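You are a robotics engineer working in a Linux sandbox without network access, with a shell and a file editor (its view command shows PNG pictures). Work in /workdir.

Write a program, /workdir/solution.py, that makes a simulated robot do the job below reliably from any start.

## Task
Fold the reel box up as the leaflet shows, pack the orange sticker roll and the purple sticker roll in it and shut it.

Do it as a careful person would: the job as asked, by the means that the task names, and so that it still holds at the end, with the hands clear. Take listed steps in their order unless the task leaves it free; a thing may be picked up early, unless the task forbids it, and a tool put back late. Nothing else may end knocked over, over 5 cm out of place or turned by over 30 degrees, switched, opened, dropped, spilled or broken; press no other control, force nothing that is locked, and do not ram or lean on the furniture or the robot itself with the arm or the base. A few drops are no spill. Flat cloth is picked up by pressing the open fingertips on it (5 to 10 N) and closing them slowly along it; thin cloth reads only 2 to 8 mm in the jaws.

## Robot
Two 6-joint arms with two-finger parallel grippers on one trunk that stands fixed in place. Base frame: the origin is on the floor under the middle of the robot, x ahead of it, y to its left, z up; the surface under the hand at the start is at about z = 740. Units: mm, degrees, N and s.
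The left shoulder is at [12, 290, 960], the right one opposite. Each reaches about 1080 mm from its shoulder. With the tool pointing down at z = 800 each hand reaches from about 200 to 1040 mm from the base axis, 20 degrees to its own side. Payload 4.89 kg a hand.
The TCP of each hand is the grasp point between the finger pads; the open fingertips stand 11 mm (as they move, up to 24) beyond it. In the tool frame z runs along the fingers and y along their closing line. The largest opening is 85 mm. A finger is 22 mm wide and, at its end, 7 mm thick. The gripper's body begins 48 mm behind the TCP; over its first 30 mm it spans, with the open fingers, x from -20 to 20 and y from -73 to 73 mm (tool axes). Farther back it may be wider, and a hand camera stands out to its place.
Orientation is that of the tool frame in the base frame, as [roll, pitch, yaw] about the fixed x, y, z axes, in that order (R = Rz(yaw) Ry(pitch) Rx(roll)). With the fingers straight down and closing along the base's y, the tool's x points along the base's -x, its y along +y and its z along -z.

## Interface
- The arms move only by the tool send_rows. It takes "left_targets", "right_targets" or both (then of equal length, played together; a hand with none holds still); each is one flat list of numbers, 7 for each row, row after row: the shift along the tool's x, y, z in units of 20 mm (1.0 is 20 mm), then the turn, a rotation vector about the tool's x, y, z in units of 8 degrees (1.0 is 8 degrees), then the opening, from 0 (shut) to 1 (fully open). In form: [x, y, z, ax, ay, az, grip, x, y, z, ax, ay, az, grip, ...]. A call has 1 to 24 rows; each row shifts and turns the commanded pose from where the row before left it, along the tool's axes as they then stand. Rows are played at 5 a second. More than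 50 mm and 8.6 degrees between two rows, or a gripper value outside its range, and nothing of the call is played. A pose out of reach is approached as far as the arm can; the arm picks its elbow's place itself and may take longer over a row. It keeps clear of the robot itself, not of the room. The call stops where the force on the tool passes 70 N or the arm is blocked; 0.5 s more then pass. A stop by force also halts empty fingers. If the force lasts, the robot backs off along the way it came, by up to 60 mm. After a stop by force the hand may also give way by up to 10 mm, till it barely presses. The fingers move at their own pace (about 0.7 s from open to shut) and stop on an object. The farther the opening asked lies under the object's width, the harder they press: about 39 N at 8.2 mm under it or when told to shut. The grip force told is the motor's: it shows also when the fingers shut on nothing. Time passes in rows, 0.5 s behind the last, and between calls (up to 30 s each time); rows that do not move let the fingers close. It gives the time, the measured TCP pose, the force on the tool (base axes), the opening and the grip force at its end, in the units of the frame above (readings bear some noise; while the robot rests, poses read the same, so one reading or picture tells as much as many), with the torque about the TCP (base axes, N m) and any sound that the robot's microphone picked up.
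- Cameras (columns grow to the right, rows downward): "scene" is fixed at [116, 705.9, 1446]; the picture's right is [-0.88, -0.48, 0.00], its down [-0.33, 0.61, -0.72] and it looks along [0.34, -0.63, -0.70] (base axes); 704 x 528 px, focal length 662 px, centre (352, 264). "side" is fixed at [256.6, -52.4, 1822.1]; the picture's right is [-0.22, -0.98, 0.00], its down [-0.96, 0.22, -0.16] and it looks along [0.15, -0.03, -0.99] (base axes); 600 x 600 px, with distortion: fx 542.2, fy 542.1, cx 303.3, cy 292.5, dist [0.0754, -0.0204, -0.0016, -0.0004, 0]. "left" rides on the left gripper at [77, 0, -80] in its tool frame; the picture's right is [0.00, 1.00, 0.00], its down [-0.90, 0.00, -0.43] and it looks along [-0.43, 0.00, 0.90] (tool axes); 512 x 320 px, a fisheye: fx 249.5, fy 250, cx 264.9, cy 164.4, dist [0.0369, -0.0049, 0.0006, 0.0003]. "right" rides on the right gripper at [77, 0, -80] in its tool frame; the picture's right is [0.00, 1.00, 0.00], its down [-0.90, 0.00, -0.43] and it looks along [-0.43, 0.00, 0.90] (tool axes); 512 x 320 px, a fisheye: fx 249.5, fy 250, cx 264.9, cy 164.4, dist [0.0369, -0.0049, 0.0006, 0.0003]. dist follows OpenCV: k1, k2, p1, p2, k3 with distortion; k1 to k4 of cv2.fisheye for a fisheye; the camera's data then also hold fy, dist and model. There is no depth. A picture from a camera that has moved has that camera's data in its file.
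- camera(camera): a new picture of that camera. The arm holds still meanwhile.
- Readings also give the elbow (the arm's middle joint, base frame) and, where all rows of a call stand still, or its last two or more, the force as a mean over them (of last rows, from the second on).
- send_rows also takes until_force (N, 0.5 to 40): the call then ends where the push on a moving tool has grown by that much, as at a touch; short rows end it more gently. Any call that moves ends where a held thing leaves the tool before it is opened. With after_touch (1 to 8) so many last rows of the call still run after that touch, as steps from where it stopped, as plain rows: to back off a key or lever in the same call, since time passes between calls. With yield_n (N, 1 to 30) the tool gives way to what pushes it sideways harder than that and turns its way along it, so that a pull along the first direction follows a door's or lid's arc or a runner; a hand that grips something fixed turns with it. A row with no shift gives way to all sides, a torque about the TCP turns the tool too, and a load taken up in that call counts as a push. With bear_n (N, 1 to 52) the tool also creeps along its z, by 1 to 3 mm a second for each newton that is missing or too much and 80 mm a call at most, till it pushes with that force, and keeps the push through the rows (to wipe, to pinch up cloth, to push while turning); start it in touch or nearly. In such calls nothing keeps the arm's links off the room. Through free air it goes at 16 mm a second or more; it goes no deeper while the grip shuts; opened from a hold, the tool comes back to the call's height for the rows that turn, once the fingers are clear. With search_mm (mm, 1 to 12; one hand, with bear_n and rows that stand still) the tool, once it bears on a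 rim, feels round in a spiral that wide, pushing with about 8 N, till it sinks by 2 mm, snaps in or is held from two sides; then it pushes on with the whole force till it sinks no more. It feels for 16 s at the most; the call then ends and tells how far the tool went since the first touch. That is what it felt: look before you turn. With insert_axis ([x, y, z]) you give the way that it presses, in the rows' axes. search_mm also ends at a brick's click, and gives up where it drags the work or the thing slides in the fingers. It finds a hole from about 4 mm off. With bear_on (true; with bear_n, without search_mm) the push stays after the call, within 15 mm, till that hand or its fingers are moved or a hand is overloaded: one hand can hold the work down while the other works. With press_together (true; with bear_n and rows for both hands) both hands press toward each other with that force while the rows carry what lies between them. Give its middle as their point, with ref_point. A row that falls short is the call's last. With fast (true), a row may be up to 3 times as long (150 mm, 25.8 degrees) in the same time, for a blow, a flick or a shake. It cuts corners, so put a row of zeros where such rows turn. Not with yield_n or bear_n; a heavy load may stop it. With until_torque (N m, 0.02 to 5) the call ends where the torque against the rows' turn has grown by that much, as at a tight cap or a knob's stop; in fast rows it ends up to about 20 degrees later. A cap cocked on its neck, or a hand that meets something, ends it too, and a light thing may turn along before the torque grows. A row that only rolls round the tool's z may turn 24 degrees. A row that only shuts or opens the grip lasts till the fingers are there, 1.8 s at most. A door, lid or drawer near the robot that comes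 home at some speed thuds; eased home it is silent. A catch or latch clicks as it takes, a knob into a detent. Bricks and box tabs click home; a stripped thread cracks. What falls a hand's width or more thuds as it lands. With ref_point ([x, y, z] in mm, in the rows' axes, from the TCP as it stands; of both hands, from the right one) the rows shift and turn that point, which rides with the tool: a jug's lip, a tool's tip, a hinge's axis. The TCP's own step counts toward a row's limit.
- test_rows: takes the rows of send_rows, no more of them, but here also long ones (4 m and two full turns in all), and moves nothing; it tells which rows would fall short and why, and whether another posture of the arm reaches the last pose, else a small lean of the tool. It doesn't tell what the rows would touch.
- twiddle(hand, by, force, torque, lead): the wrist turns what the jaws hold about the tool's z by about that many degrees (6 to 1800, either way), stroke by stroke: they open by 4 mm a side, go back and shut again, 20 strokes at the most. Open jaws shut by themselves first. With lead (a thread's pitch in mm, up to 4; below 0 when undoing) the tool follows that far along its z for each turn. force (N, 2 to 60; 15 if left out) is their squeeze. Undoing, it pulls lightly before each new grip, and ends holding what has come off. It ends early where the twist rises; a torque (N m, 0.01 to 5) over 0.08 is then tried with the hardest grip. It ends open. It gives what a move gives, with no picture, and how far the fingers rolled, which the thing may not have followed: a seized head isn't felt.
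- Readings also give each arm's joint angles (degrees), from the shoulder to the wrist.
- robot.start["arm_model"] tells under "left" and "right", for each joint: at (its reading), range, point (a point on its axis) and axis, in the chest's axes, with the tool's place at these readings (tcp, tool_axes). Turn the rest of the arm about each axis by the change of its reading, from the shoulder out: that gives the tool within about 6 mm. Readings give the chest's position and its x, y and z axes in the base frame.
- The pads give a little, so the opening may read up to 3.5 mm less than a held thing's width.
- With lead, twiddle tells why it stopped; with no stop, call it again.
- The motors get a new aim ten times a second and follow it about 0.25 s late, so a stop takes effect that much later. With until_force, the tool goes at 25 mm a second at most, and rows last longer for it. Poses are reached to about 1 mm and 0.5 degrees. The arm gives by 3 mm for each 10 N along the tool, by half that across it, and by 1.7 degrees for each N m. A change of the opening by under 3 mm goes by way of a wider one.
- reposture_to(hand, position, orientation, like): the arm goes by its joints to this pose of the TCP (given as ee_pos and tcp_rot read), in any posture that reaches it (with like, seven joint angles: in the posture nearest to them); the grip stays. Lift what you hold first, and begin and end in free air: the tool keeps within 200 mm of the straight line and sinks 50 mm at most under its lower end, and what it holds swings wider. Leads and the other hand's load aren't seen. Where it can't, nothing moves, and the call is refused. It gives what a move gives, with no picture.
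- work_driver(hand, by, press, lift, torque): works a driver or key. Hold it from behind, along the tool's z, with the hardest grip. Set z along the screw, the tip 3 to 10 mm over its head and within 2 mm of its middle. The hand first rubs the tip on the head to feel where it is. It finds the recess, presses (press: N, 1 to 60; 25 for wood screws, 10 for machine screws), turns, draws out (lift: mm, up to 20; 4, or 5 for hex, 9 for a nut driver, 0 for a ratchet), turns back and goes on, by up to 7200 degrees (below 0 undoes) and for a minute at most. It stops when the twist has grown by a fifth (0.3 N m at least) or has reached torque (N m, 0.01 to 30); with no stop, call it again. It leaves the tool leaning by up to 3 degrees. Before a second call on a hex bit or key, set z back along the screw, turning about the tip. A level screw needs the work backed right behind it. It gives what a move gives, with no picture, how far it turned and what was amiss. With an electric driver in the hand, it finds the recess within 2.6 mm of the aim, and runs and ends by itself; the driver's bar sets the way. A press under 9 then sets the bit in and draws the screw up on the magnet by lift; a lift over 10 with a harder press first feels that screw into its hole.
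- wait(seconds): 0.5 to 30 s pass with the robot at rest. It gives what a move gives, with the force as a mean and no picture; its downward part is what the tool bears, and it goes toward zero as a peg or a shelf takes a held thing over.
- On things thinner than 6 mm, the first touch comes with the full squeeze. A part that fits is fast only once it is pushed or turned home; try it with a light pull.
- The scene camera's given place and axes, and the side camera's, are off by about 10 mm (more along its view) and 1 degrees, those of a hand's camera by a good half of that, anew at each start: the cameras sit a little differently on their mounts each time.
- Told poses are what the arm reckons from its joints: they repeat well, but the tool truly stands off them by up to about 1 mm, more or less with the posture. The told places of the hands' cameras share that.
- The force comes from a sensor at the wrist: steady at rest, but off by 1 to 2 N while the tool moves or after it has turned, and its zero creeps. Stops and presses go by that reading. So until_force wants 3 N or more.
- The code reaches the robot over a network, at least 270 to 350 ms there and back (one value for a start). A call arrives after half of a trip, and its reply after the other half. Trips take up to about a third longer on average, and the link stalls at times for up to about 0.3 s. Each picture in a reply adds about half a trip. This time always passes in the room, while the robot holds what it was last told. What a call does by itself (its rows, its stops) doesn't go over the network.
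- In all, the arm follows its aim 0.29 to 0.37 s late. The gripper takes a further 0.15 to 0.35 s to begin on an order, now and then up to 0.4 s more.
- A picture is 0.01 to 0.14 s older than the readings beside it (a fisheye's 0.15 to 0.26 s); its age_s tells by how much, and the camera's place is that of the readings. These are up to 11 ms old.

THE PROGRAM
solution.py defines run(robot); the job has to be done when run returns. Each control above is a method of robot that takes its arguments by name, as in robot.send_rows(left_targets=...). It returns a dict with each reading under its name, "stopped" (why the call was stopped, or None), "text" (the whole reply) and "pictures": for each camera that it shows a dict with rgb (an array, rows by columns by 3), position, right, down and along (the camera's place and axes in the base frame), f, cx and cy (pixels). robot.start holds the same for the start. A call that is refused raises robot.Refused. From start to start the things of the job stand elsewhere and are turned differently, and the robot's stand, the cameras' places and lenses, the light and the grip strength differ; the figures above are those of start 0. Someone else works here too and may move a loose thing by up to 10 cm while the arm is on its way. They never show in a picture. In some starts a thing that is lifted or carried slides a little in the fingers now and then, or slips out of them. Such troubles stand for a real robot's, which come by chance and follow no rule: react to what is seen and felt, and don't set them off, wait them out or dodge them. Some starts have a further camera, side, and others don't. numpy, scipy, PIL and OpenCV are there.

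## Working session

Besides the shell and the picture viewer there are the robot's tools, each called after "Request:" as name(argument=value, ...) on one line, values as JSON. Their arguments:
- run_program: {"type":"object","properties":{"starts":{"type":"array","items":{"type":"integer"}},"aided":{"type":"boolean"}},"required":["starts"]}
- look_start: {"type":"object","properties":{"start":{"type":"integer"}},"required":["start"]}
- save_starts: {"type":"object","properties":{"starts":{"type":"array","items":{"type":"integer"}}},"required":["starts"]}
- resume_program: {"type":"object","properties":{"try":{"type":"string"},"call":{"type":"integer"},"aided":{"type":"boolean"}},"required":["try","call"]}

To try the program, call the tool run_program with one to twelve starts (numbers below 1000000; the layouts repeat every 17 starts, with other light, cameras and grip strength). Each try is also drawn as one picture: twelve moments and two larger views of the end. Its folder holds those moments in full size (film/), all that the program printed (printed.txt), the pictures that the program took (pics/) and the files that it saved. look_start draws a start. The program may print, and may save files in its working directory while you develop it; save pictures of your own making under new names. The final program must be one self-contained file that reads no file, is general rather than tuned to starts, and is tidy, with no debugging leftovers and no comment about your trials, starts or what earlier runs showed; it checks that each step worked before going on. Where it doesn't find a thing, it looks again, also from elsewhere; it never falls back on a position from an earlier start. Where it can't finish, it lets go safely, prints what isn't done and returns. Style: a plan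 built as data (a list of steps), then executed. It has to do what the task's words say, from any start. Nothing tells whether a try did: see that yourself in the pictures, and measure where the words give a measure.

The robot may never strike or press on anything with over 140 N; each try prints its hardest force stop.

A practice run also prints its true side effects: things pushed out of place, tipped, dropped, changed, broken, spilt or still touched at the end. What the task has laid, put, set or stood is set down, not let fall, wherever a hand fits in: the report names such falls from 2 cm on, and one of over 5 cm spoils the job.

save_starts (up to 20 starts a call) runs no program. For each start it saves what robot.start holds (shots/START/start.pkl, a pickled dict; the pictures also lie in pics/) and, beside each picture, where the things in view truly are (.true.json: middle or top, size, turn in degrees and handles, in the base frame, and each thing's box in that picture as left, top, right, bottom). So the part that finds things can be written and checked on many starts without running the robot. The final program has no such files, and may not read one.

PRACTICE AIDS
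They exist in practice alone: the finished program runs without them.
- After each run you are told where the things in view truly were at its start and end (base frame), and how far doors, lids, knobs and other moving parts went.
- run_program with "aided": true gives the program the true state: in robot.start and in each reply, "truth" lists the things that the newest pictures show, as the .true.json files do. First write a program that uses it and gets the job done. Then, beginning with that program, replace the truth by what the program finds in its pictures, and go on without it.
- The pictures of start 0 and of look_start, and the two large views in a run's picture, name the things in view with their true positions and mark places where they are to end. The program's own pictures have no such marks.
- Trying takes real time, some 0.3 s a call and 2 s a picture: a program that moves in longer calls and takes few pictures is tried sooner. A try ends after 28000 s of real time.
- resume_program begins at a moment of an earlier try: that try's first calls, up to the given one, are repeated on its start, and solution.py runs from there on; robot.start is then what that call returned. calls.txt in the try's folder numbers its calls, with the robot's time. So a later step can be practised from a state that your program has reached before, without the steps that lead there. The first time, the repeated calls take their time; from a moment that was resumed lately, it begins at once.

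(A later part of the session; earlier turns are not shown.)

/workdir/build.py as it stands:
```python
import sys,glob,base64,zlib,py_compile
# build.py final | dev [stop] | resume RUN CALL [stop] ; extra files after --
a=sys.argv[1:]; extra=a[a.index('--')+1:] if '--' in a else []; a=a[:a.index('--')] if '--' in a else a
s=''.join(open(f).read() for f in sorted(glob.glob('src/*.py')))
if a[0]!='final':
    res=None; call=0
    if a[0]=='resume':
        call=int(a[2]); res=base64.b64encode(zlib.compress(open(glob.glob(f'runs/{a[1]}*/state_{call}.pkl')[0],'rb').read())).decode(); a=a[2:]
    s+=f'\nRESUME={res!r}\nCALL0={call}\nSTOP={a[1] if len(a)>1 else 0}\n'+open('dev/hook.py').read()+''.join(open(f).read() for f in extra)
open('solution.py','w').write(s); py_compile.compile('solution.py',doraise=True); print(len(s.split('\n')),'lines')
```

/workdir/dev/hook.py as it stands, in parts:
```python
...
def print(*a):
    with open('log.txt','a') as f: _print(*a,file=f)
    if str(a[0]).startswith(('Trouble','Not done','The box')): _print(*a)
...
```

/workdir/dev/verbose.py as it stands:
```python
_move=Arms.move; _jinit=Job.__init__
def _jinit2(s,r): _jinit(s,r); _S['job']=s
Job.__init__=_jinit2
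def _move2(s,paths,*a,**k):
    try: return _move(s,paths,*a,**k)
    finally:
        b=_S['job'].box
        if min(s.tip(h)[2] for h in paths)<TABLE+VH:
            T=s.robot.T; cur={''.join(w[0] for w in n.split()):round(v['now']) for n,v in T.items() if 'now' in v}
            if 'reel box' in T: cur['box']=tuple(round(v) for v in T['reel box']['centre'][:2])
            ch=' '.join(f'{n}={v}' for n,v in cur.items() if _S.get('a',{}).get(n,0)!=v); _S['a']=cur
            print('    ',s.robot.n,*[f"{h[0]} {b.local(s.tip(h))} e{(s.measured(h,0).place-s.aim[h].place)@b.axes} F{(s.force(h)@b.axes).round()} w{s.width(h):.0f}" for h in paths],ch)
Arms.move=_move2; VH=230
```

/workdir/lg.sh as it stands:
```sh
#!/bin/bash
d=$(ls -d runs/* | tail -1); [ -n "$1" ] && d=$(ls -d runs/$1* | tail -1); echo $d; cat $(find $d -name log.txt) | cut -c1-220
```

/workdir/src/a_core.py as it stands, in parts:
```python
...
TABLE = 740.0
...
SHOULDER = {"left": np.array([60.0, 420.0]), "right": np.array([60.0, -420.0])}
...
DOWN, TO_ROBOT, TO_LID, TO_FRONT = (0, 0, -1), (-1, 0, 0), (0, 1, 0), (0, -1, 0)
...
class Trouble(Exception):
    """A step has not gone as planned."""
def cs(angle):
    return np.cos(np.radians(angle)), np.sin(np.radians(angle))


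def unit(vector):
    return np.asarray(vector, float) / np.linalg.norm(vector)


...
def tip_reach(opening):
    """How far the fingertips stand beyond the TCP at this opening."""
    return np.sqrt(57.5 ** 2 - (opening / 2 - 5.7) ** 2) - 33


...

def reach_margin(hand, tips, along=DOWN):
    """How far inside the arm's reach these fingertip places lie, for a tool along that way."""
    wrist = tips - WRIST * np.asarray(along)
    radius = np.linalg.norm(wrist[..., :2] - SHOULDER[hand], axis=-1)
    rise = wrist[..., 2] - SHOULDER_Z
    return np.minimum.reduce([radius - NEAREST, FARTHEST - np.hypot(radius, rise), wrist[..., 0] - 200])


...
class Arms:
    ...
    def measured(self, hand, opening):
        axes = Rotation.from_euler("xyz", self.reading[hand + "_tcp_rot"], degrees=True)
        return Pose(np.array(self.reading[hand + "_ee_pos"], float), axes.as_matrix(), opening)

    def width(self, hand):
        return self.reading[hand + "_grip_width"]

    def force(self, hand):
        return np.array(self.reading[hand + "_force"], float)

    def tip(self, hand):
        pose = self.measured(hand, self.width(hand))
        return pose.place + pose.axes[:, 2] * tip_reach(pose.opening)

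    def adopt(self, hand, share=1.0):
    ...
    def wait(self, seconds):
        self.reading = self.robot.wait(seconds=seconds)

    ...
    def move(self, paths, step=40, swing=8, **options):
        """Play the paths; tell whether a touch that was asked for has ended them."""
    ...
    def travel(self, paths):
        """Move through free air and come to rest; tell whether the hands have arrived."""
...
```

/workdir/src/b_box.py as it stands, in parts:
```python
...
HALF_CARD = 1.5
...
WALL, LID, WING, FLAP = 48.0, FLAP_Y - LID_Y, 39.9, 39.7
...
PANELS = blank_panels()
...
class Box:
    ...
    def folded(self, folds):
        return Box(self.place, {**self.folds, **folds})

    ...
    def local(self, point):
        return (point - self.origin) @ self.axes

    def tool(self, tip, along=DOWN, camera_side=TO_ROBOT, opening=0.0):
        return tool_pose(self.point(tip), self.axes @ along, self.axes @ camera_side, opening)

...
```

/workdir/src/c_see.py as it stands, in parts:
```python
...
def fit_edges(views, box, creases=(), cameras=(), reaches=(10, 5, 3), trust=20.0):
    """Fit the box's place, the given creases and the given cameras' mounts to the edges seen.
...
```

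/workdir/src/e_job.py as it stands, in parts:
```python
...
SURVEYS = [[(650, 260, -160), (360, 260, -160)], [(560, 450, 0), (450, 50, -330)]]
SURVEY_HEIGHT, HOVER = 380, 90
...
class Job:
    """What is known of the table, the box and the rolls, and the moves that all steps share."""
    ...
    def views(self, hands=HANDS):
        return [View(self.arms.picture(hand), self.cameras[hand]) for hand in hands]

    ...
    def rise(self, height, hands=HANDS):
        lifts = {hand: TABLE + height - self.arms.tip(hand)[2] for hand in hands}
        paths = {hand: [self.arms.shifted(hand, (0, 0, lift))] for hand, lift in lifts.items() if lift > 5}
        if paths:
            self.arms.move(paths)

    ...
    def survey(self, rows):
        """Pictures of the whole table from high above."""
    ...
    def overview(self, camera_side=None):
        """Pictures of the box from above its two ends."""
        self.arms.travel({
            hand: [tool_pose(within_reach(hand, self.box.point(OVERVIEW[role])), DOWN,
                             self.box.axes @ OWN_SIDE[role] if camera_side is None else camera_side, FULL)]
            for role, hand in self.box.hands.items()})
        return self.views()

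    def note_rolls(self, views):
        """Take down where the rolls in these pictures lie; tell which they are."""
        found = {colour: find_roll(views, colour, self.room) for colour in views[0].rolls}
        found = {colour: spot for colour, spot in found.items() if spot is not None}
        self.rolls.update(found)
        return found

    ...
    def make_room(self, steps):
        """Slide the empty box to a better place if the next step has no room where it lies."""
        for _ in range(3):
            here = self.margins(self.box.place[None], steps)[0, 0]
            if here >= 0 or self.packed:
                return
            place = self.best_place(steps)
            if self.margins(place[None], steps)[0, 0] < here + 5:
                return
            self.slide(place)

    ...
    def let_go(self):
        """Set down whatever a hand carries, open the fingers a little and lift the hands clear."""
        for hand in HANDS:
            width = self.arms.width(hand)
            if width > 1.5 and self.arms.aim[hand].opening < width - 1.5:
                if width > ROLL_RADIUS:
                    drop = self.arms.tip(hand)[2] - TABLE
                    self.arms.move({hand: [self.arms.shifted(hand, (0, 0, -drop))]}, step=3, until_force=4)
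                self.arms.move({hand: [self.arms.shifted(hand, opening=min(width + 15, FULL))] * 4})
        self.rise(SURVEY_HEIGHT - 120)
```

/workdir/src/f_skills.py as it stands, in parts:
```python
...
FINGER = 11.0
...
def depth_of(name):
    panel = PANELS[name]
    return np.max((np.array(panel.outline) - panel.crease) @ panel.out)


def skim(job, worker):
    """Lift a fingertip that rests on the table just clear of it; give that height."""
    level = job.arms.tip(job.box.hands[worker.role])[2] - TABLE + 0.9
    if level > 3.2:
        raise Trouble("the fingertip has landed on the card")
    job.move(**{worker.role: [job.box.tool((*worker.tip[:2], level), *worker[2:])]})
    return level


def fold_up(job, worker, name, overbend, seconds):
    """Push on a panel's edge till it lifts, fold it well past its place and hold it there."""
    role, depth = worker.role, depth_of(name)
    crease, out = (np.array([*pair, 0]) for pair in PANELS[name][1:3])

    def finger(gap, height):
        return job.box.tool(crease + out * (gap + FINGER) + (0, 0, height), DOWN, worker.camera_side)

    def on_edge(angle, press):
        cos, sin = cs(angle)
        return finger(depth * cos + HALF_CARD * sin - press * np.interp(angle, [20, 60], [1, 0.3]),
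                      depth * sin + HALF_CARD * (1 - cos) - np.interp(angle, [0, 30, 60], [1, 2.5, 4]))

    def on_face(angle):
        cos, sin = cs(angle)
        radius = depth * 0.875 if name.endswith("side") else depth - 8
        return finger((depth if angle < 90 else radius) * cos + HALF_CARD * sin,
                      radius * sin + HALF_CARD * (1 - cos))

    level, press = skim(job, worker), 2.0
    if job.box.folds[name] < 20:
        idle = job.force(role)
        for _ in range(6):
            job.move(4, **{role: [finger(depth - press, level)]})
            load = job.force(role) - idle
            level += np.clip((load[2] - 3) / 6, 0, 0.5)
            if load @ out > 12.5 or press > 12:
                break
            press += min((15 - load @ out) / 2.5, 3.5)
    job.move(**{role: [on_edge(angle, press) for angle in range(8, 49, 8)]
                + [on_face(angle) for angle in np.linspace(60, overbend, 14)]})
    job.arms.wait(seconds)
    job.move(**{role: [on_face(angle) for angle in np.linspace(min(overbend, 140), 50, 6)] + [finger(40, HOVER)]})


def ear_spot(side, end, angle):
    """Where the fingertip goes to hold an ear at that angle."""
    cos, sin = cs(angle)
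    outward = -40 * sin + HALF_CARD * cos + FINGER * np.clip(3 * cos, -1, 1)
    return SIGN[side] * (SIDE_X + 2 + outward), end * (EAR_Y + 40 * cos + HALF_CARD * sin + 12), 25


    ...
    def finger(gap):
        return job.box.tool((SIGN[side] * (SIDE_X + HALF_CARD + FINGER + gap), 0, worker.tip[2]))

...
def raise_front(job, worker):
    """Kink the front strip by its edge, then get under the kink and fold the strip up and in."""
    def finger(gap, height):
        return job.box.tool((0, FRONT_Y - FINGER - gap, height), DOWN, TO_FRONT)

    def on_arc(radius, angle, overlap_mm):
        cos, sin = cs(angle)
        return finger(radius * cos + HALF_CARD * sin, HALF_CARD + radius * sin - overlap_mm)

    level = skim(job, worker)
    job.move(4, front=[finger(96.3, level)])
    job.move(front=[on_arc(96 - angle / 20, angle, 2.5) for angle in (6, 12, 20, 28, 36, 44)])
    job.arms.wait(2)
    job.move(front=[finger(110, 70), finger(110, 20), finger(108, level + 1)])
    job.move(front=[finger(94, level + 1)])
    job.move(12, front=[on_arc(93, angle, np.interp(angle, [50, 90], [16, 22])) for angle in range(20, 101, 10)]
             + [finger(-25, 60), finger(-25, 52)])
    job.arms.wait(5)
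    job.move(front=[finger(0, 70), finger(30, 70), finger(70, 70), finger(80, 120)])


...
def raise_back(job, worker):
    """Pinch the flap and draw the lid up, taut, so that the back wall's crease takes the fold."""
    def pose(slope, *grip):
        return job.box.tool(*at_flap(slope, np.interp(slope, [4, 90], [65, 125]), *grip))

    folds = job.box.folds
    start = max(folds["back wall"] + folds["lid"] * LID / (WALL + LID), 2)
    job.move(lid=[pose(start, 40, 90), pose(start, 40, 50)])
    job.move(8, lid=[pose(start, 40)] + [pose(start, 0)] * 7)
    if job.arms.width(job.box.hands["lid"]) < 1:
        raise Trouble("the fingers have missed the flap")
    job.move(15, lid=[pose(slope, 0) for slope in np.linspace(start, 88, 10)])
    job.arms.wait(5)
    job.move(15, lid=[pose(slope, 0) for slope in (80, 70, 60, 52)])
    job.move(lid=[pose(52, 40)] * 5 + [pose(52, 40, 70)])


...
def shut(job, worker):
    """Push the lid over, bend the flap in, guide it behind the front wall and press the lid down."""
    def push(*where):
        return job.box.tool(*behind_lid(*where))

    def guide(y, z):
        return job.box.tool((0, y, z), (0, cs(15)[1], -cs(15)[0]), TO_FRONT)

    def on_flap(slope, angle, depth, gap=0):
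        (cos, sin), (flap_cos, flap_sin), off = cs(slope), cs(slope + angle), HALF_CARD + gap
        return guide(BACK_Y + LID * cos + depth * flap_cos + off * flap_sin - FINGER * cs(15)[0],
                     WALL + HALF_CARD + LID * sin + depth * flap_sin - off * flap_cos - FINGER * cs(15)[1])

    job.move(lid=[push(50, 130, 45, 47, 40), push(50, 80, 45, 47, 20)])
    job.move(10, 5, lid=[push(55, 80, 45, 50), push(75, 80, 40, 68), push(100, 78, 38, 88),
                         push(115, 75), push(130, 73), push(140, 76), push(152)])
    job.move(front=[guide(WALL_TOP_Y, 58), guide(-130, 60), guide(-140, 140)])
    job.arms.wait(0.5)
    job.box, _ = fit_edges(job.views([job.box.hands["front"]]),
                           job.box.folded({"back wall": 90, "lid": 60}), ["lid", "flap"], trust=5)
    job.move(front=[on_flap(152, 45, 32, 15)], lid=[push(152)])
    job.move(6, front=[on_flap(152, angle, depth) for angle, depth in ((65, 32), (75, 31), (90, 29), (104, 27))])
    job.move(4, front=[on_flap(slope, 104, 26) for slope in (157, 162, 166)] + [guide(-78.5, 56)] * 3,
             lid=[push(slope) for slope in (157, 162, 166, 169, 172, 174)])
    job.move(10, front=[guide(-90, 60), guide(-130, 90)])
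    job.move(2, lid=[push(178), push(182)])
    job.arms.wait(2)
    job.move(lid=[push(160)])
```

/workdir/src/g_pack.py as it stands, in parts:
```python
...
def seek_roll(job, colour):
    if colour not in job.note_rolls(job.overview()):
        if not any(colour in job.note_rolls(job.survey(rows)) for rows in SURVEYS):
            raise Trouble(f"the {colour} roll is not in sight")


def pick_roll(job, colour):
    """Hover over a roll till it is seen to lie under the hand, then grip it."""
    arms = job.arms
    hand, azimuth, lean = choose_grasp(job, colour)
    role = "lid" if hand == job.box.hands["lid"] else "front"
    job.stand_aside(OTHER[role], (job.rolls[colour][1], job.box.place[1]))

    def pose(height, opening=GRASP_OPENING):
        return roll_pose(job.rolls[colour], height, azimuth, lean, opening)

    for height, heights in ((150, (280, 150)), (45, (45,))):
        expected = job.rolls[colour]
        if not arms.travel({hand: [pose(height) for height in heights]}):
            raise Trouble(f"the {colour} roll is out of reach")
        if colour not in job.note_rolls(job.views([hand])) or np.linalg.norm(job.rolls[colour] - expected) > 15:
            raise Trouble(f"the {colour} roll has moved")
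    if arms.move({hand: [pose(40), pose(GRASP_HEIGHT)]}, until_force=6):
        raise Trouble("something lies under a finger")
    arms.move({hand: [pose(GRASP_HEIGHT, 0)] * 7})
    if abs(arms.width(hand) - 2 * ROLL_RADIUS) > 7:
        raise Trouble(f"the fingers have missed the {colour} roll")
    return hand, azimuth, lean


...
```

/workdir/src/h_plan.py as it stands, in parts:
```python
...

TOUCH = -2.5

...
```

```bash
cd /workdir; cat $(ls -d runs/* | tail -1)/log.txt | cut -c1-400
```

```text
[314.8 261.7 740. ] [5.3, 6.9, 0.0, 155.8, 162.8, 89.9, 11.4] 2:2.4 [ 0. -0.  0.] 1:1.3 [-0. -0.  0.] 0:0.3 [ 0. -1. -0.] -1:-0.4 [-1. -1.  1.] -2:-0.5 [-1. -0.  3.] -3:-0.5 [-2. -0.  6.] -2:-0.5 [-2. -0.  7.] 0:-0.4 [-0. -0.  0.] 2:1.8 [-0. -1. -0.]
[290.9 259.1 740. ] [6.3, 4.8, 0.0, 158.7, 163.6, 89.9, 12.4] 2:2.3 [-0. -0.  0.] 1:0.8 [-0. -0.  0.] 0:-0.1 [-1. -0. -0.] -1:-0.5 [-2. -0.  3.] -2:-0.6 [-2. -0.  7.] -3:-0.6 [-2.  0. 10.] -2:-0.6 [-2.  0.  8.] 0:-0.5 [-0. -0.  1.] 2:1.6 [-0. -0.  0.]
[325.  167.2 740. ] [22.2, 13.5, 0.0, 145.2, 158.6, 90.0, 28.3] 2:2.0 [-1. -0.  0.] 1:0.9 [-0. -0.  0.] 0:-0.0 [-0. -0.  0.] -1:-0.3 [-0. -0.  1.] -2:-0.3 [ 1. -1.  3.] -3:-0.3 [-1.  0.  6.] -2:-0.3 [-1.  0.  6.] 0:-0.3 [-0. -1.  0.] 2:1.6 [-1. -1. -0.]
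[314.8 261.7 740. ] [5.4, 7.0, 0.0, 155.7, 162.7, 90.0, -78.3] 2:1.7 [-0. -3.  3.] 1:0.6 [-0. -3.  3.] 0:-0.3 [-1. -3.  3.] -1:-0.5 [ 1. -3.  4.] -2:-0.5 [-2. -3. 10.] -3:-0.5 [-2. -3. 13.] -2:-0.5 [-2. -2. 10.] 0:-0.4 [-1. -3.  3.] 2:1.7 [-1. -3.  2.]
[565.3 288.7 740. ] [-0.2, 27.0, 0.0, 120.3, 147.4, 90.0, 5.7] 2:1.8 [-0. -0.  0.] 1:0.9 [-0. -0.  0.] 0:-0.1 [-0. -0.  0.] -1:-0.6 [-1. -0.  2.] -2:-0.6 [-1. -0.  3.] -3:-0.6 [-2. -0.  6.] -2:-0.6 [-1. -0.  3.] 0:0.2 [-0. -0.  0.] 2:2.5 [-1. -0.  0.]
```

```bash
cd /workdir; cat > /tmp/x.py <<'E'
def _run(robot):
    job=Job(robot); A=job.arms; b=job.box
    H=lambda z:b.tool((25,160,z),(0,.45,-1),TO_FRONT)
    for zh in (20,2,-10):
        A.travel({'left':[b.tool((-130,215,90)),b.tool((-130,215,6))],'right':[H(90),H(20)]}); A.move({'right':[H(zh)]},step=6)
        out=[]
        try:
            for x,z in ((-130,2),(-130,0),(-130,-1),(-130,-2),(-128,-2),(-126,-2),(-126,-3),(-124,-1),(-124,2)):
                A.move({'left':[b.tool((x,215,z))]}); p=b.local(A.tip('left')); out.append(f"{x},{z}:{p[0]:.1f},{p[2]:.1f} {job.force('lid').round()}")
        except Trouble as t: out.append(f'STOP at {x},{z}'); print(A.reading['text'][:1500])
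        print(zh,job.force('front'),*out)
        for k in range(3):
          try: job.rise(90); break
          except Trouble: print('up stop')
E
python3 build.py resume 034 191 -- /tmp/x.py
```

```text
1231 lines
```

Request:
resume_program(try="034_start7", call=191)

```text
start 7: the program ran to its end; ended at 478 s after 29 calls; force stops 3, the hardest at 70 N; side effects: none; picture: runs/038_start7/film.png
truly, at the start (base frame, mm): reel box middle [437.0, 64.0, 741.0], turned 9.0 degrees; sticker roll middle [389.0, -202.0, 750.0], turned 72.0 degrees; reel box inside top [437.0, 65.0, 743.0], turned 9.0 degrees; sticker roll middle [595.0, -358.0, 750.0], turned 42.0 degrees; reel box right side middle [534.0, 79.0, 741.0], turned to -0.0 degrees (shut 90.0, open 0.0); reel box right back ear middle [519.0, 180.0, 741.0], turned to 0.0 degrees (shut 90.0, open 0.0); reel box right front ear middle [550.0, -25.0, 741.0], turned to -0.0 degrees (shut 90.0, open 0.0); reel box back wall middle [422.0, 166.0, 741.0], turned to -0.0 degrees (shut 90.0, open 0.0); reel box front wall middle [453.0, -39.0, 741.0], turned to -0.0 degrees (shut 90.0, open 0.0); reel box right lid wing middle [493.0, 279.0, 741.0], turned to 0.0 degrees (shut 90.0, open 0.0); reel box wall top middle [457.0, -66.0, 741.0], turned to -0.0 degrees (shut 90.0, open 0.0); reel box inner wall middle [461.0, -92.0, 741.0], turned to 0.0 degrees (shut 90.0, open 0.0); reel box left side middle [340.0, 49.0, 741.0], turned to -0.0 degrees (shut 90.0, open 0.0); reel box lid middle [407.0, 262.0, 741.0], turned to 0.0 degrees (shut 90.0, open 0.0); leaflet middle [830.0, -30.0, 873.0], turned -86.0 degrees; reel box left back ear middle [325.0, 150.0, 741.0], turned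 to 0.0 degrees (shut 90.0, open 0.0)
truly, at the end (base frame, mm): reel box middle [464.0, 62.0, 742.0], turned 6.0 degrees; sticker roll middle [389.0, -202.0, 750.0], turned 72.0 degrees; reel box inside top [464.0, 64.0, 743.0], turned 6.0 degrees; sticker roll middle [595.0, -358.0, 750.0], turned 42.0 degrees; reel box right lid wing middle [510.0, 273.0, 760.0], turned to 96.2 degrees (shut 90.0, open 0.0); reel box right back ear middle [502.0, 142.0, 765.0], turned to 90.2 degrees (shut 90.0, open 0.0); reel box left lid wing middle [355.0, 256.0, 742.0], turned to 0.6 degrees (shut 90.0, open 0.0); reel box back wall middle [453.0, 165.0, 742.0], turned to -0.0 degrees (shut 90.0, open 0.0); reel box lid middle [443.0, 262.0, 741.0], turned to 0.0 degrees (shut 90.0, open 0.0); reel box left back ear middle [410.0, 131.0, 765.0], turned to 92.9 degrees (shut 90.0, open 0.0); reel box right side middle [537.0, 70.0, 766.0], turned to 91.5 degrees (shut 90.0, open 0.0); reel box lid flap middle [433.0, 355.0, 742.0], turned to 0.2 degrees (shut 90.0, open 0.0); reel box left side middle [391.0, 54.0, 766.0], turned to 90.3 degrees (shut 90.0, open 0.0); reel box wall top middle [472.0, -13.0, 790.0], turned to 89.1 degrees (shut 90.0, open 0.0); reel box inner wall middle [472.0, -10.0, 766.0], turned to 90.0 degrees (shut 90.0, open 0.0); reel box front wall middle [473.0, -17.0, 766.0], turned to 89.4 degrees (shut 90.0, open 0.0)
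truly, parts that move: reel box right side turns from 90 (shut) to 0 (open) degrees: -0 at the start, -0 to 91.5 on the way, 91.5 at the end; reel box right back ear turns from 90 (shut) to 0 (open) degrees: 0 at the start, 0 to 90.2 on the way, 90.2 at the end; reel box right front ear turns from 90 (shut) to 0 (open) degrees: -0 at the start, -0 to -0 on the way, -0 at the end; reel box back wall turns from 90 (shut) to 0 (open) degrees: -0 at the start, -0.2 to -0 on the way, -0 at the end; reel box front wall turns from 90 (shut) to 0 (open) degrees: -0 at the start, -0 to 89.4 on the way, 89.4 at the end; reel box right lid wing turns from 90 (shut) to 0 (open) degrees: 0 at the start, 0 to 96.2 on the way, 96.2 at the end; reel box wall top turns from 90 (shut) to 0 (open) degrees: -0 at the start, -0 to 89.1 on the way, 89.1 at the end; reel box inner wall turns from 90 (shut) to 0 (open) degrees: 0 at the start, 0 to 90 on the way, 90 at the end
```

```bash
cd /workdir; cat $(ls -d runs/* | tail -1)/log.txt | cut -c1-400
```

```text
   TEXT 200 447.6 ['stopped in row 1 (left hand): the force on the tool passed its limit at 70 N (the readings are from after the stop); the commanded pose is now the measured one']
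t: 447.6
left_ee_pos: [314.7, 261.8, 764.3]
left_tcp_rot: [180.0, -0.1, -174.0]
left_force: [-0.7, -0.7, -0.7]
left_moment: [0.08, -0.11, -0.02]
left_grip_width: 0.0
left_grasp_force: 23.4
left_joint angles: [5.3, 7.4, 0.0, 155.6, 162.9, 90.0, 11.3]
left_elbow: [114.0, 408.0, 1381.1]
right_ee_pos: [471.4, 213.3, 782.4]
right_tcp_rot: [-179.9, 24.2, -83.6]
right_force: [-1.9, 1.7, 0.7]
right_moment: [-0.25, -0.18, -0.1]
right_grip_width: 0.0
right_grasp_force: 27.0
right_joint angles: [40.3, 44.9, 0.0, 91.3, 150.3, 70.2, -53.6]
right_elbow: [284.0, -220.9, 1260.9]
left joints allow a turn about the tool's z of: [180.0, -160.0]
chest position: [-0.4, 0.1, 960.1]
chest axes: [[1.0, 0.0, 0.0007], [0.0, 1.0, 0.0], [-0.0007, 0.0, 1.0]]
stops so far: 1, the hardest at 70 N
stopped in row 1 (left hand): the force on the tool passed its limit at 70 N (the readings are from after the stop); the commanded pose is now the measured one
20 [-1.7  1.9  0.7] -130,2:-129.0,2.1 [-0. -0.  0.] -130,0:-129.4,0.5 [-0. -1.  0.] -130,-1:-129.1,-0.6 [-0. -1.  1.] -130,-2:-129.0,-0.6 [-1. -0.  3.] -128,-2:-128.9,-0.6 [-4. -1.  6.] STOP at -126,-2
   TEXT 209 460.7 ['stopped in row 1 (left hand): the force on the tool passed its limit at 70 N (the readings are from after the stop); the commanded pose is now the measured one']
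t: 460.7
left_ee_pos: [313.0, 261.1, 763.9]
left_tcp_rot: [180.0, -0.1, -174.0]
left_force: [-0.3, -0.5, 0.5]
left_moment: [0.07, -0.05, 0.02]
left_grip_width: 0.0
left_grasp_force: 23.0
left_joint angles: [5.5, 7.4, 0.0, 155.9, 163.1, 90.0, 11.4]
left_elbow: [114.0, 408.0, 1381.2]
right_ee_pos: [472.1, 213.5, 769.6]
right_tcp_rot: [-179.7, 24.4, -83.5]
right_force: [-0.9, 1.2, 1.2]
right_moment: [-0.14, -0.02, -0.05]
right_grip_width: 0.0
right_grasp_force: 27.0
right_joint angles: [40.3, 46.1, 0.0, 91.5, 152.1, 70.1, -53.6]
right_elbow: [288.9, -216.1, 1255.0]
left joints allow a turn about the tool's z of: [180.0, -160.0]
chest position: [-0.0, -0.0, 960.1]
chest axes: [[1.0, 0.0, 0.0001], [0.0, 1.0, 0.0001], [-0.0001, -0.0001, 1.0]]
stops so far: 2, the hardest at 70 N
stopped in row 1 (left hand): the force on the tool passed its limit at 70 N (the readings are from after the stop); the commanded pose is now the measured one
2 [-0.8  1.3  1.2] -130,2:-130.3,2.3 [-1. -1.  0.] -130,0:-130.3,-0.2 [-1. -0.  0.] -130,-1:-130.6,-0.5 [ 0. -1.  1.] -130,-2:-130.3,-0.6 [-2. -2.  7.] STOP at -128,-2
   TEXT 219 475.9 ['stopped in row 1 (left hand): the force on the tool passed its limit at 70 N (the readings are from after the stop); the commanded pose is now the measured one']
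t: 475.9
left_ee_pos: [314.3, 262.1, 764.0]
left_tcp_rot: [180.0, -0.1, -174.0]
left_force: [1.4, -0.6, 6.2]
left_moment: [0.04, -0.13, -0.04]
left_grip_width: 0.0
left_grasp_force: 22.9
left_joint angles: [5.2, 7.5, 0.0, 155.8, 163.2, 90.0, 11.2]
left_elbow: [114.9, 408.0, 1380.9]
right_ee_pos: [472.9, 214.4, 769.6]
right_tcp_rot: [-179.5, 24.7, -83.8]
right_force: [-1.4, -0.8, 3.6]
right_moment: [-0.15, -0.1, -0.08]
right_grip_width: 0.0
right_grasp_force: 26.3
right_joint angles: [40.3, 46.3, 0.0, 91.5, 152.6, 70.0, -53.2]
right_elbow: [289.9, -215.9, 1253.9]
left joints allow a turn about the tool's z of: [180.0, -160.0]
chest position: [-0.1, 0.2, 960.1]
chest axes: [[1.0, 0.0, 0.0003], [0.0, 1.0, 0.0], [-0.0003, 0.0, 1.0]]
stops so far: 3, the hardest at 70 N
stopped in row 1 (left hand): the force on the tool passed its limit at 70 N (the readings are from after the stop); the commanded pose is now the measured one
-10 [-1.5 -0.6  3.6] -130,2:-130.5,2.2 [-0. -0.  0.] -130,0:-130.9,0.5 [-0.  0.  0.] -130,-1:-129.4,-0.5 [ 1. -1.  2.] -130,-2:-129.7,-0.5 [0. 0. 6.] -128,-2:-129.6,-0.5 [-4. -0. 10.] STOP at -126,-2
```

```bash
cd /workdir; python3 - <<'E'
p='src/f_skills.py'; s=open(p).read()
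a=s.index('def skim('); b=s.index('def fold_up(')
s=s[:a]+'''def skim(job, worker):
    """Feel gently for the table; give the height at which the fingertip just clears it."""
    def lower(height):
        job.move(**{worker.role: [job.box.tool((*worker.tip[:2], height), *worker[2:])]})

    idle = job.force(worker.role)[2]
    for height in np.arange(1, -5, -1.0):
        lower(height)
        if job.force(worker.role)[2] - idle > 1.8:
            break
    level = job.arms.tip(job.box.hands[worker.role])[2] - TABLE + 1.2
    if level > 3.4:
        raise Trouble("the fingertip has landed on the card")
    lower(level)
    return level


def sag(job, role, push):
    """How far the fingertip dips for each mm that it is held back when it pushes this way."""
    hand = job.box.hands[role]
    return 0.4 * max(unit(job.arms.tip(hand)[:2] - SHOULDER[hand]) @ (job.box.axes @ push)[:2], 0)


'''+s[b:]
s=s.replace('''            job.move(4, **{role: [finger(depth - press, level)]})
            load = job.force(role) - idle
            level += np.clip((load[2] - 3) / 6, 0, 0.5)
            if load @ out > 12.5 or press > 12:
                break
            press += min((15 - load @ out) / 2.5, 3.5)
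''','''            job.move(3, **{role: [finger(depth, level), finger(depth - press, level + dip * press)][tries > 0:]})
            load = (job.force(role) - idle) @ out
            if load > 12 or press > 12:
                break
            press += min((15 - load) / 2.5, 3.5)
''').replace("for _ in range(6):\n            job.move(3","for tries in range(6):\n            job.move(3")
s=s.replace("level, press = skim(job, worker), 2.0","level, press, dip = skim(job, worker), 3.0, sag(job, role, -out)")
s=s.replace("np.interp(angle, [0, 30, 60], [1, 2.5, 4]))","np.interp(angle, [0, 30, 60], [-dip * press, 2.5, 4]))")
s=s.replace("    job.move(4, front=[finger(96.3, level)])","    job.move(4, front=[finger(101, level), finger(96.3, level + 4.5 * sag(job, \"front\", TO_LID))])")
open(p,'w').write(s)
p='src/h_plan.py'; s=open(p).read()
s=s.replace("TOUCH = -2.5","TOUCH = 3.0")
open(p,'w').write(s)
p='src/e_job.py'; s=open(p).read()
s=s.replace('''        self.rise(SURVEY_HEIGHT - 120)
''','''        for _ in range(3):
            with suppress(Trouble):
                return self.rise(SURVEY_HEIGHT - 120)
''')
open(p,'w').write(s)
E
echo "ATTEMPTS=2" > /tmp/x.py; python3 build.py resume 034 191 -- dev/verbose.py /tmp/x.py
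```

```text
1246 lines
```

Request:
resume_program(try="034_start7", call=191, aided=true)

```text
start 7: the program ran to its end; ended at 768 s after 165 calls; force stops 0; side effects: none; picture: runs/039_start7/film.png
truly, at the start (base frame, mm): reel box middle [437.0, 64.0, 741.0], turned 9.0 degrees; sticker roll middle [389.0, -202.0, 750.0], turned 72.0 degrees; reel box inside top [437.0, 65.0, 743.0], turned 9.0 degrees; sticker roll middle [595.0, -358.0, 750.0], turned 42.0 degrees; reel box right side middle [534.0, 79.0, 741.0], turned to -0.0 degrees (shut 90.0, open 0.0); reel box right back ear middle [519.0, 180.0, 741.0], turned to 0.0 degrees (shut 90.0, open 0.0); reel box right front ear middle [550.0, -25.0, 741.0], turned to -0.0 degrees (shut 90.0, open 0.0); reel box back wall middle [422.0, 166.0, 741.0], turned to -0.0 degrees (shut 90.0, open 0.0); reel box front wall middle [453.0, -39.0, 741.0], turned to -0.0 degrees (shut 90.0, open 0.0); reel box right lid wing middle [493.0, 279.0, 741.0], turned to 0.0 degrees (shut 90.0, open 0.0); reel box wall top middle [457.0, -66.0, 741.0], turned to -0.0 degrees (shut 90.0, open 0.0); reel box inner wall middle [461.0, -92.0, 741.0], turned to 0.0 degrees (shut 90.0, open 0.0); reel box left side middle [340.0, 49.0, 741.0], turned to -0.0 degrees (shut 90.0, open 0.0); reel box lid middle [407.0, 262.0, 741.0], turned to 0.0 degrees (shut 90.0, open 0.0); leaflet middle [830.0, -30.0, 873.0], turned -86.0 degrees; reel box left back ear middle [325.0, 150.0, 741.0], turned to 0.0 degrees (shut 90.0, open 0.0)
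truly, at the end (base frame, mm): reel box middle [469.0, 57.0, 741.0], turned 5.0 degrees; sticker roll middle [497.0, 59.0, 753.0], turned 77.0 degrees; reel box inside top [469.0, 58.0, 743.0], turned 5.0 degrees; reel box wall top middle [476.0, -19.0, 790.0], turned to 89.0 degrees (shut 90.0, open 0.0); reel box lid middle [468.0, 64.0, 788.0], turned to 93.7 degrees (shut 90.0, open 0.0); reel box lid flap middle [475.0, -11.0, 767.0], turned to 86.0 degrees (shut 90.0, open 0.0); reel box front wall middle [476.0, -22.0, 766.0], turned to 89.4 degrees (shut 90.0, open 0.0); reel box inner wall middle [475.0, -15.0, 766.0], turned to 90.1 degrees (shut 90.0, open 0.0); reel box left lid wing middle [401.0, 55.0, 770.0], turned to 94.4 degrees (shut 90.0, open 0.0); reel box left side middle [395.0, 50.0, 766.0], turned to 90.2 degrees (shut 90.0, open 0.0); reel box back wall middle [462.0, 137.0, 766.0], turned to 87.5 degrees (shut 90.0, open 0.0); reel box right side middle [542.0, 63.0, 766.0], turned to 91.4 degrees (shut 90.0, open 0.0); reel box left back ear middle [415.0, 128.0, 765.0], turned to 89.4 degrees (shut 90.0, open 0.0); reel box right back ear middle [508.0, 136.0, 765.0], turned to 89.5 degrees (shut 90.0, open 0.0); leaflet middle [830.0, -30.0, 873.0], turned -86.0 degrees
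truly, parts that move: reel box right side turns from 90 (shut) to 0 (open) degrees: -0 at the start, -0 to 91.5 on the way, 91.4 at the end; reel box right back ear turns from 90 (shut) to 0 (open) degrees: 0 at the start, 0 to 91.5 on the way, 89.5 at the end; reel box right front ear turns from 90 (shut) to 0 (open) degrees: -0 at the start, -0 to -0 on the way, -0 at the end; reel box back wall turns from 90 (shut) to 0 (open) degrees: -0 at the start, -0.2 to 90.6 on the way, 87.5 at the end; reel box front wall turns from 90 (shut) to 0 (open) degrees: -0 at the start, -0 to 90.5 on the way, 89.4 at the end; reel box right lid wing turns from 90 (shut) to 0 (open) degrees: 0 at the start, 0 to 96.2 on the way, 95.7 at the end; reel box wall top turns from 90 (shut) to 0 (open) degrees: -0 at the start, -0 to 89.1 on the way, 89 at the end; reel box inner wall turns from 90 (shut) to 0 (open) degrees: 0 at the start, 0 to 90.1 on the way, 90.1 at the end
Trouble with 'fold up the near wing': the near wing stands at 5 degrees
The box is folded, packed and shut.
```

```bash
cd /workdir; ./lg.sh | grep -v "^Done" | sed 's/ e\[[^]]*\]//g; s/  */ /g' | cut -c1-150
```

```text
runs/039_start7
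# 12 fold up the near wing call 191 t 433 [13.]
 192 l [-126.2 215.3 90.2] F[-0. 0. 0.] w0 r [ 24.7 159.9 88.9] F[1. 1. 0.] w0 wt=89 fw=89 iw=90 ls=90 rlw=96 rs=92 llw=1 lbe=93 rbe=90 box=(463, 61)
 glance q0.97 [ 0. 0.5 -0. ]
 195 l [-126.1 214.8 22.7] F[-0. 1. -0.] w0 r [ 24.3 159.5 9.6] F[0. 0. 0.] w0 
 196 l [-126.2 215. 2.9] F[-0. -0. 0.] w0 r [ 24.5 159.5 6.6] F[-9. -6. 36.] w0 
 197 l [-125.8 214.2 1.2] F[-0. 0. 0.] w0 
 198 l [-126.1 214.6 -0.1] F[ 0. -0. 0.] w0 
 199 l [-126.1 215.1 -0.4] F[1. 1. 1.] w0 box=(464, 61)
 200 l [-125.8 214.4 -0.5] F[-1. -2. 6.] w0 
 201 l [-125.9 215. 0.8] F[-0. -0. 0.] w0 
 202 l [-119.3 214.7 1.2] F[-5. -1. 0.] w0 
 203 l [-118.2 215.6 1.5] F[-9. 3. -0.] w0 llw=2 box=(464, 62)
 204 l [-116.4 216. 2.5] F[-13. 4. 0.] w0 llw=3 box=(465, 62)
 205 l [-50.7 214.8 12.1] F[-1. -0. 0.] w0 llw=5
 207 l [-119.9 214.4 89.3] F[-0. -0. 0.] w0 
 208 r [ 24.9 159.6 72.9] F[ 0. 1. -0.] w0 box=(464, 61)
 look q0.98 [463.8 61.6 5.5] [-0.2 0.6 -0.5] nw=5/5 l=1/0
Trouble with 'fold up the near wing': the near wing stands at 5 degrees
 look q0.98 [463.8 62.1 5.5] [-0.2 1.1 -0.5] nw=6/5 l=0/0
# 12 fold up the near wing call 216 t 484 [14.]
 217 l [-126.2 215.2 89.5] F[-0. -0. 0.] w0 r [ 25.5 160.8 90.6] F[ 0. -1. 1.] w0 
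 glance q0.97 [-0.2 0.2 0. ]
 220 l [-126.1 215.1 22.7] F[-0. 0. 0.] w0 r [ 25.1 160.4 10.1] F[-0. -0. 1.] w0 
 221 l [-126.7 214.5 2.6] F[-0. 0. 0.] w0 r [ 25.3 160.4 6.4] F[-7. -5. 35.] w0 
 222 l [-126.6 215.2 1. ] F[-0. -0. 0.] w0 
 223 l [-126.1 214.6 0.1] F[-0. 0. 0.] w0 
 224 l [-126.2 214.9 -0.4] F[1. 0. 2.] w0 
 225 l [-126.2 214.7 -0. ] F[0. 0. 0.] w0 box=(464, 62)
 226 l [-120.1 215.1 0.9] F[-5. -0. 0.] w0 
 227 l [-118.1 215.9 1.7] F[-10. 3. 0.] w0 llw=6 box=(465, 62)
 228 l [-117.6 215.8 1.8] F[-12. 4. 0.] w0 
 229 l [-116.4 216.2 2.1] F[-14. 4. 1.] w0 box=(466, 62)
 230 l [-50.6 214.5 12.3] F[ 0. -1. 5.] w0 llw=159
 232 l [-120.5 214.3 89.2] F[-0. -0. 0.] w0 llw=95
 233 r [ 24.9 160.1 72.8] F[ 1. -0. -1.] w0 box=(465, 61)
 look q0.96 [464.6 61.9 5. ] [-0.4 0.9 0. ] nw=94/95 l=0/0
# 13 fold up the flap call 237 t 532 [89.]
 238 l [ 0.2 333. 89.2] F[-0. -3. 3.] w0 r [ -0.4 179.7 89.4] F[-0. 0. 1.] w0 
 glance q0.91 [0.8 1.3 0.1]
 241 l [ 0.1 332.3 23.6] F[-0. 0. 0.] w0 r [ -0.2 179.5 9.4] F[-0. 0. -0.] w0 
 242 l [ -0.5 331.7 3.2] F[-0. 0. 0.] w0 r [ -0.1 179.7 6.7] F[-9. -6. 36.] w0 box=(465, 62)
 243 l [ -0.6 332.6 1.5] F[-0. 0. 0.] w0 
 244 l [ -0. 332.3 0.4] F[-0. 0. 0.] w0 
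 245 l [ -0.5 332. -0.1] F[-0. 0. 0.] w0 
 246 l [ -0.2 331.9 -0.4] F[0. 0. 2.] w0 
 247 l [ -0.2 331.9 -0.4] F[-0. 1. 7.] w0 
 248 l [ -0.8 331.7 0.9] F[ 0. 0. -0.] w0 
 249 l [ 0.1 325.9 1.6] F[-2. 10. 0.] w0 lf=1
 250 l [ -0.1 325.5 1.8] F[-2. 17. 1.] w0 lf=2
 251 l [ 0.4 278.7 39.7] F[-4. 0. 18.] w0 lf=100
 253 l [ -0. 325.7 89.7] F[-1. 0. -0.] w0 lf=48
 254 r [ -0.4 180. 72.8] F[-0. 0. -0.] w0 
 look q0.99 [465.2 61.6 5. ] [ 0.2 -0.4 -0. ] f=45/48 l=1/0
# 14 raise the back wall call 258 t 573 [88.]
 259 l [ 0.5 320.4 165. ] F[ 1. 3. -3.] w40 r [ 0.7 9.4 89.7] F[-0. 0. 0.] w0 
 glance q0.98 [-0.2 -0.2 0. ]
 262 l [ -0.1 320.7 135.2] F[-0. 0. 0.] w40 r [-0.2 10.2 13.5] F[0. 0. 0.] w0 
 263 l [ -0.6 320.6 115.8] F[0. 0. 0.] w40 r [-0.3 10.2 6.6] F[-7. -1. 33.] w0 
 264 l [ 0.1 296. 53.8] F[0. 0. 0.] w40 box=(466, 62)
 265 l [ 0.3 282.4 19.7] F[-0. 6. -0.] w3 lf=66 bw=1
 267 l [ 0.4 78.7 207.9] F[4. 1. 4.] w3 l=27 lf=30 bw=67
 269 l [ 0.3 198.3 168.6] F[-0. 2. 4.] w3 l=23 rs=91 lf=43 bw=34
 270 l [ -0. 189.7 225.9] F[-1. -0. 1.] w40 l=11 lf=48 bw=29
 271 r [-0.6 9.4 75.4] F[0. 0. 0.] w0 box=(466, 61)
 look q0.99 [465.8 61.5 5. ] [-0.2 0.5 0. ] bw=30/29 l=10/11 f=53/48
# 15 pack the orange roll call 275 t 618 
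 282 r [-101. -252.2 156.2] F[-1. -1. 1.] w76 
 285 r [ -96.6 -255.7 50.7] F[-1. -1. 0.] w76 
 288 r [ -96.4 -256. 9.9] F[0. 0. 1.] w76 
 289 r [ -96.4 -256. 3.6] F[0. 0. 1.] w51 
 290 r [31. -0.1 63.5] F[ 1. -0. 0.] w51 
 glance q0.90 [-0. 0.4 0.1]
 293 r [31.2 -0.2 18.7] F[-1. -0. -0.] w51 lfe=90
 TEXT 294 655.7 ["stopped in row 7 (right hand): the force on the tool changed by as much as was asked; the commanded pose now lies on the row's line,
 294 r [31.7 -0. 6.5] F[ 0. 0. -0.] w51 
 295 r [31.7 -0. 9.6] F[-0. 0. -0.] w64 
 296 r [ 30.8 -0.1 149.5] F[-1. -0. -0.] w64 
 look q0.99 [465.9 61.5 5.1] [-0.1 0.5 0.1]
# 16 pack the purple roll call 300 t 666 
 316 r [ 92. -430.4 156.5] F[ 0. -1. 0.] w76 
 319 r [ 93.9 -429.7 51.7] F[ 1. -0. 0.] w76 
 322 r [ 95.5 -429.2 9.9] F[-1. 0. -1.] w76 
 323 r [ 95.5 -429.1 4. ] F[-1. 1. -0.] w53 
 324 r [-30.9 -1.1 63.1] F[-0. 1. -1.] w53 
 glance q0.96 [-0.5 0.2 -0.3]
 327 r [-31.1 -0.6 18.2] F[-0. 0. 0.] w53 
 TEXT 328 714.4 ["stopped in row 7 (right hand): the force on the tool changed by as much as was asked; the commanded pose now lies on the row's line,
 328 r [-31. -0.6 6.9] F[-0. -1. 1.] w53 
 329 r [-31. -0.7 9.5] F[-0. -0. 0.] w64 
 330 r [-30.8 -0.3 149.7] F[ 0. -0. -0.] w64 
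 look q0.99 [465.8 61.5 5. ] [-0.2 0.5 0. ]
# 17 shut the lid call 334 t 724 [87.]
 335 l [ 0.8 330.3 249.7] F[-0. -2. 3.] w0 r [ -0.2 -77. 90.4] F[ 1. 1. -0.] w0 
 glance q0.95 [-0.5 -0.9 -0. ]
 338 l [ 0.3 329.8 220.2] F[0. 0. 0.] w0 r [ -0.3 -76.9 59.6] F[0. 0. 1.] w0 
 339 l [ -0.5 329.6 200.6] F[-0. -0. 0.] w0 r [ 0. -76.1 50.9] F[-7. 0. 28.] w0 fw=90
 340 l [ -0.9 186.5 76.6] F[ 1. 1. -0.] w0 l=13 bw=33 box=(467, 59)
 341 l [-0.3 23. 86.7] F[1. 8. 7.] w0 l=56 lf=47 rbe=91 bw=91
 342 r [ 0.5 -141.3 139.8] F[ 0. 1. -0.] w0 fw=89 l=58 lf=44 rbe=92 box=(467, 58)
 345 r [ 0.2 -97.9 122.4] F[0. 1. 0.] w0 l [-0.3 21.3 84.5] F[0. 1. 2.] w0 rbe=91 box=(469, 54)
 346 r [ 0.2 -71.7 89.7] F[-1. -2. 1.] w0 l=61 lf=101 rbe=90 bw=90 box=(469, 57)
 347 r [ 0.5 -79.9 54.8] F[ 1. -3. 1.] w0 l [-0.4 12.4 65.9] F[0. 5. 6.] w0 l=80 lf=97 bw=91 box=(469, 58)
 348 r [ 0.4 -130.8 89.4] F[ 0. 1. -0.] w0 l=84 lf=93 bw=89 box=(469, 57)
 349 l [-0.6 9.7 56. ] F[0. 0. 2.] w0 l=94 llw=94 lbe=89 lf=86 bw=88
 351 l [-0.4 17.7 78.2] F[ 0. 0. -0.] w0 
 352 l [-0.5 17.6 89.5] F[ 0. 0. -0.] w0 
 look q0.99 [469.1 57.3 5. ] [ 0.1 0.3 -0. ] bw=88/88 l=88/94 f=91/86
The box is folded, packed and shut.
```

```bash
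cd /workdir; python3 - <<'E'
p='src/f_skills.py'; s=open(p).read()
a=s.index('def fold_up('); b=s.index('def ear_spot(')
s=s[:a]+'''def fold_up(job, worker, name, overbend, seconds):
    """Lift a panel by friction on its edge, get under it, fold it well past its place and hold it."""
    role, depth = worker.role, depth_of(name)
    crease, out = (np.array([*pair, 0]) for pair in PANELS[name][1:3])
    level, dip, press = skim(job, worker), sag(job, role, -out), 3.0

    def finger(gap, height):
        return job.box.tool(crease + out * (gap + FINGER) + (0, 0, height), DOWN, worker.camera_side)

    def on_edge(angle):
        cos, sin = cs(angle)
        return finger((depth - press) * cos, level + dip * press * cos + (depth - 5) * sin)

    def under_edge(angle):
        cos, sin = cs(angle)
        return finger((depth - 3) * cos + HALF_CARD * sin, max((depth - 5) * sin - 2, level + 1))

    def on_face(angle):
        cos, sin = cs(angle)
        radius = depth - (6 if name.endswith("side") else 8)
        return finger((depth if angle < 90 else radius) * cos + HALF_CARD * sin,
                      radius * sin + HALF_CARD * (1 - cos))

    if job.box.folds[name] < 10:
        idle, path = job.force(role), [finger(depth, level)]
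        for _ in range(6):
            job.move(3, **{role: path + [on_edge(0)]})
            path, load = [], (job.force(role) - idle) @ out
            if load > 12 or press > 12:
                break
            press += min((15 - load) / 2.5, 3.5)
        job.move(**{role: [on_edge(angle) for angle in range(6, 73, 6)] + [on_edge(72)] * 5
                    + [finger(depth / 2, depth + 4), finger(depth + 8, depth), finger(depth + 8, 12)]})
        job.move(5, **{role: [finger(depth + 6, level + 1)]})
    job.move(**{role: [under_edge(angle) for angle in range(0, 49, 8)]
                + [on_face(angle) for angle in np.linspace(60, overbend, 14)]})
    job.arms.wait(seconds)
    job.move(**{role: [on_face(angle) for angle in np.linspace(min(overbend, 140), 50, 6)] + [finger(40, HOVER)]})


'''+s[b:]
s=s.replace("- TABLE + 1.2\n    if level > 3.4","- TABLE + 1.0\n    if level > 3.2").replace("return 0.4 * max(","return 0.25 * max(")
s=s.replace('''    start = max(folds["back wall"] + folds["lid"] * LID / (WALL + LID), 2)
''','''    start = max(folds["back wall"] + folds["lid"] * LID / (WALL + LID), 0)
''')
s=s.replace('''    job.move(15, lid=[pose(slope, 0) for slope in np.linspace(start, 88, 10)])
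    job.arms.wait(5)
    job.move(15, lid=[pose(slope, 0) for slope in (80, 70, 60, 52)])
    job.move(lid=[pose(52, 40)] * 5 + [pose(52, 40, 70)])
''','''    job.move(15, lid=[pose(slope, 0, 14) for slope in np.linspace(start + 10, 88, 9)])
    job.arms.wait(5)
    job.move(15, lid=[pose(slope, 0) for slope in (80, 70, 60, 52)])
    job.move(lid=[pose(52, 40)] * 5 + [pose(52, 40, 70)])
''')
s=s.replace('''    job.move(lid=[push(50, 130, 45, 47, 40), push(50, 80, 45, 47, 20)])
    job.move(10, 5, lid=[push(55, 80, 45, 50),''','''    wall = min(job.box.folds["back wall"], 45)
    slope = min(wall + job.box.folds["lid"], 50)
    job.move(lid=[push(slope, 140, 45, wall, 35), push(slope, 80, 45, wall, 15)])
    job.move(10, 5, lid=[push(55, 80, 45, 50),''')
s=s.replace('''    job.box, _ = fit_edges(job.views([job.box.hands["front"]]),
                           job.box.folded({"back wall": 90, "lid": 60}), ["lid", "flap"], trust=5)
    job.move(front=[on_flap(152, 45, 32, 15)], lid=[push(152)])
''','''    held_at = job.box.origin
    job.box, _ = fit_edges(job.views([job.box.hands["front"]]),
                           job.box.folded({"back wall": 90, "lid": 60}), ["lid", "flap"], trust=5)
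    radius = 78 - np.clip(job.box.local(held_at)[1], 0, 6)
    job.move(front=[on_flap(152, 45, 32, 15)])
''')
s=s.replace("lid=[push(slope) for slope in (157,","lid=[push(slope, radius) for slope in (157,").replace("lid=[push(178), push(182)]","lid=[push(178, radius), push(182, radius)]")
open(p,'w').write(s)
p='src/e_job.py'; s=open(p).read()
s=s.replace('''        lifts = {hand: TABLE + height - self.arms.tip(hand)[2] for hand in hands}
''','''        lifts = {hand: TABLE + height - tip_of(self.arms.aim[hand])[2] for hand in hands}
''')
open(p,'w').write(s)
p='src/a_core.py'; s=open(p).read()
s=s.replace('''        pose = self.measured(hand, self.width(hand))
        return pose.place + pose.axes[:, 2] * tip_reach(pose.opening)
''','''        return tip_of(self.measured(hand, self.width(hand)))
''').replace('''def reach_margin(''','''def tip_of(pose):
    return pose.place + pose.axes[:, 2] * tip_reach(pose.opening)


def reach_margin(''')
open(p,'w').write(s)
p='src/g_pack.py'; s=open(p).read()
s=s.replace('''    if colour not in job.note_rolls(job.overview()):
        if not any(colour in job.note_rolls(job.survey(rows)) for rows in SURVEYS):
            raise Trouble(f"the {colour} roll is not in sight")
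''','''    if colour not in job.rolls and not any(colour in job.note_rolls(job.survey(rows)) for rows in SURVEYS):
        raise Trouble(f"the {colour} roll is not in sight")
''')
s=s.replace('''        expected = job.rolls[colour]
        if not arms''','''        if not arms''').replace('''        if colour not in job.note_rolls(job.views([hand])) or''','''        expected = job.rolls.pop(colour)
        if colour not in job.note_rolls(job.views([hand])) or''')
open(p,'w').write(s)
E
python3 build.py dev
```

```text
1244 lines
```

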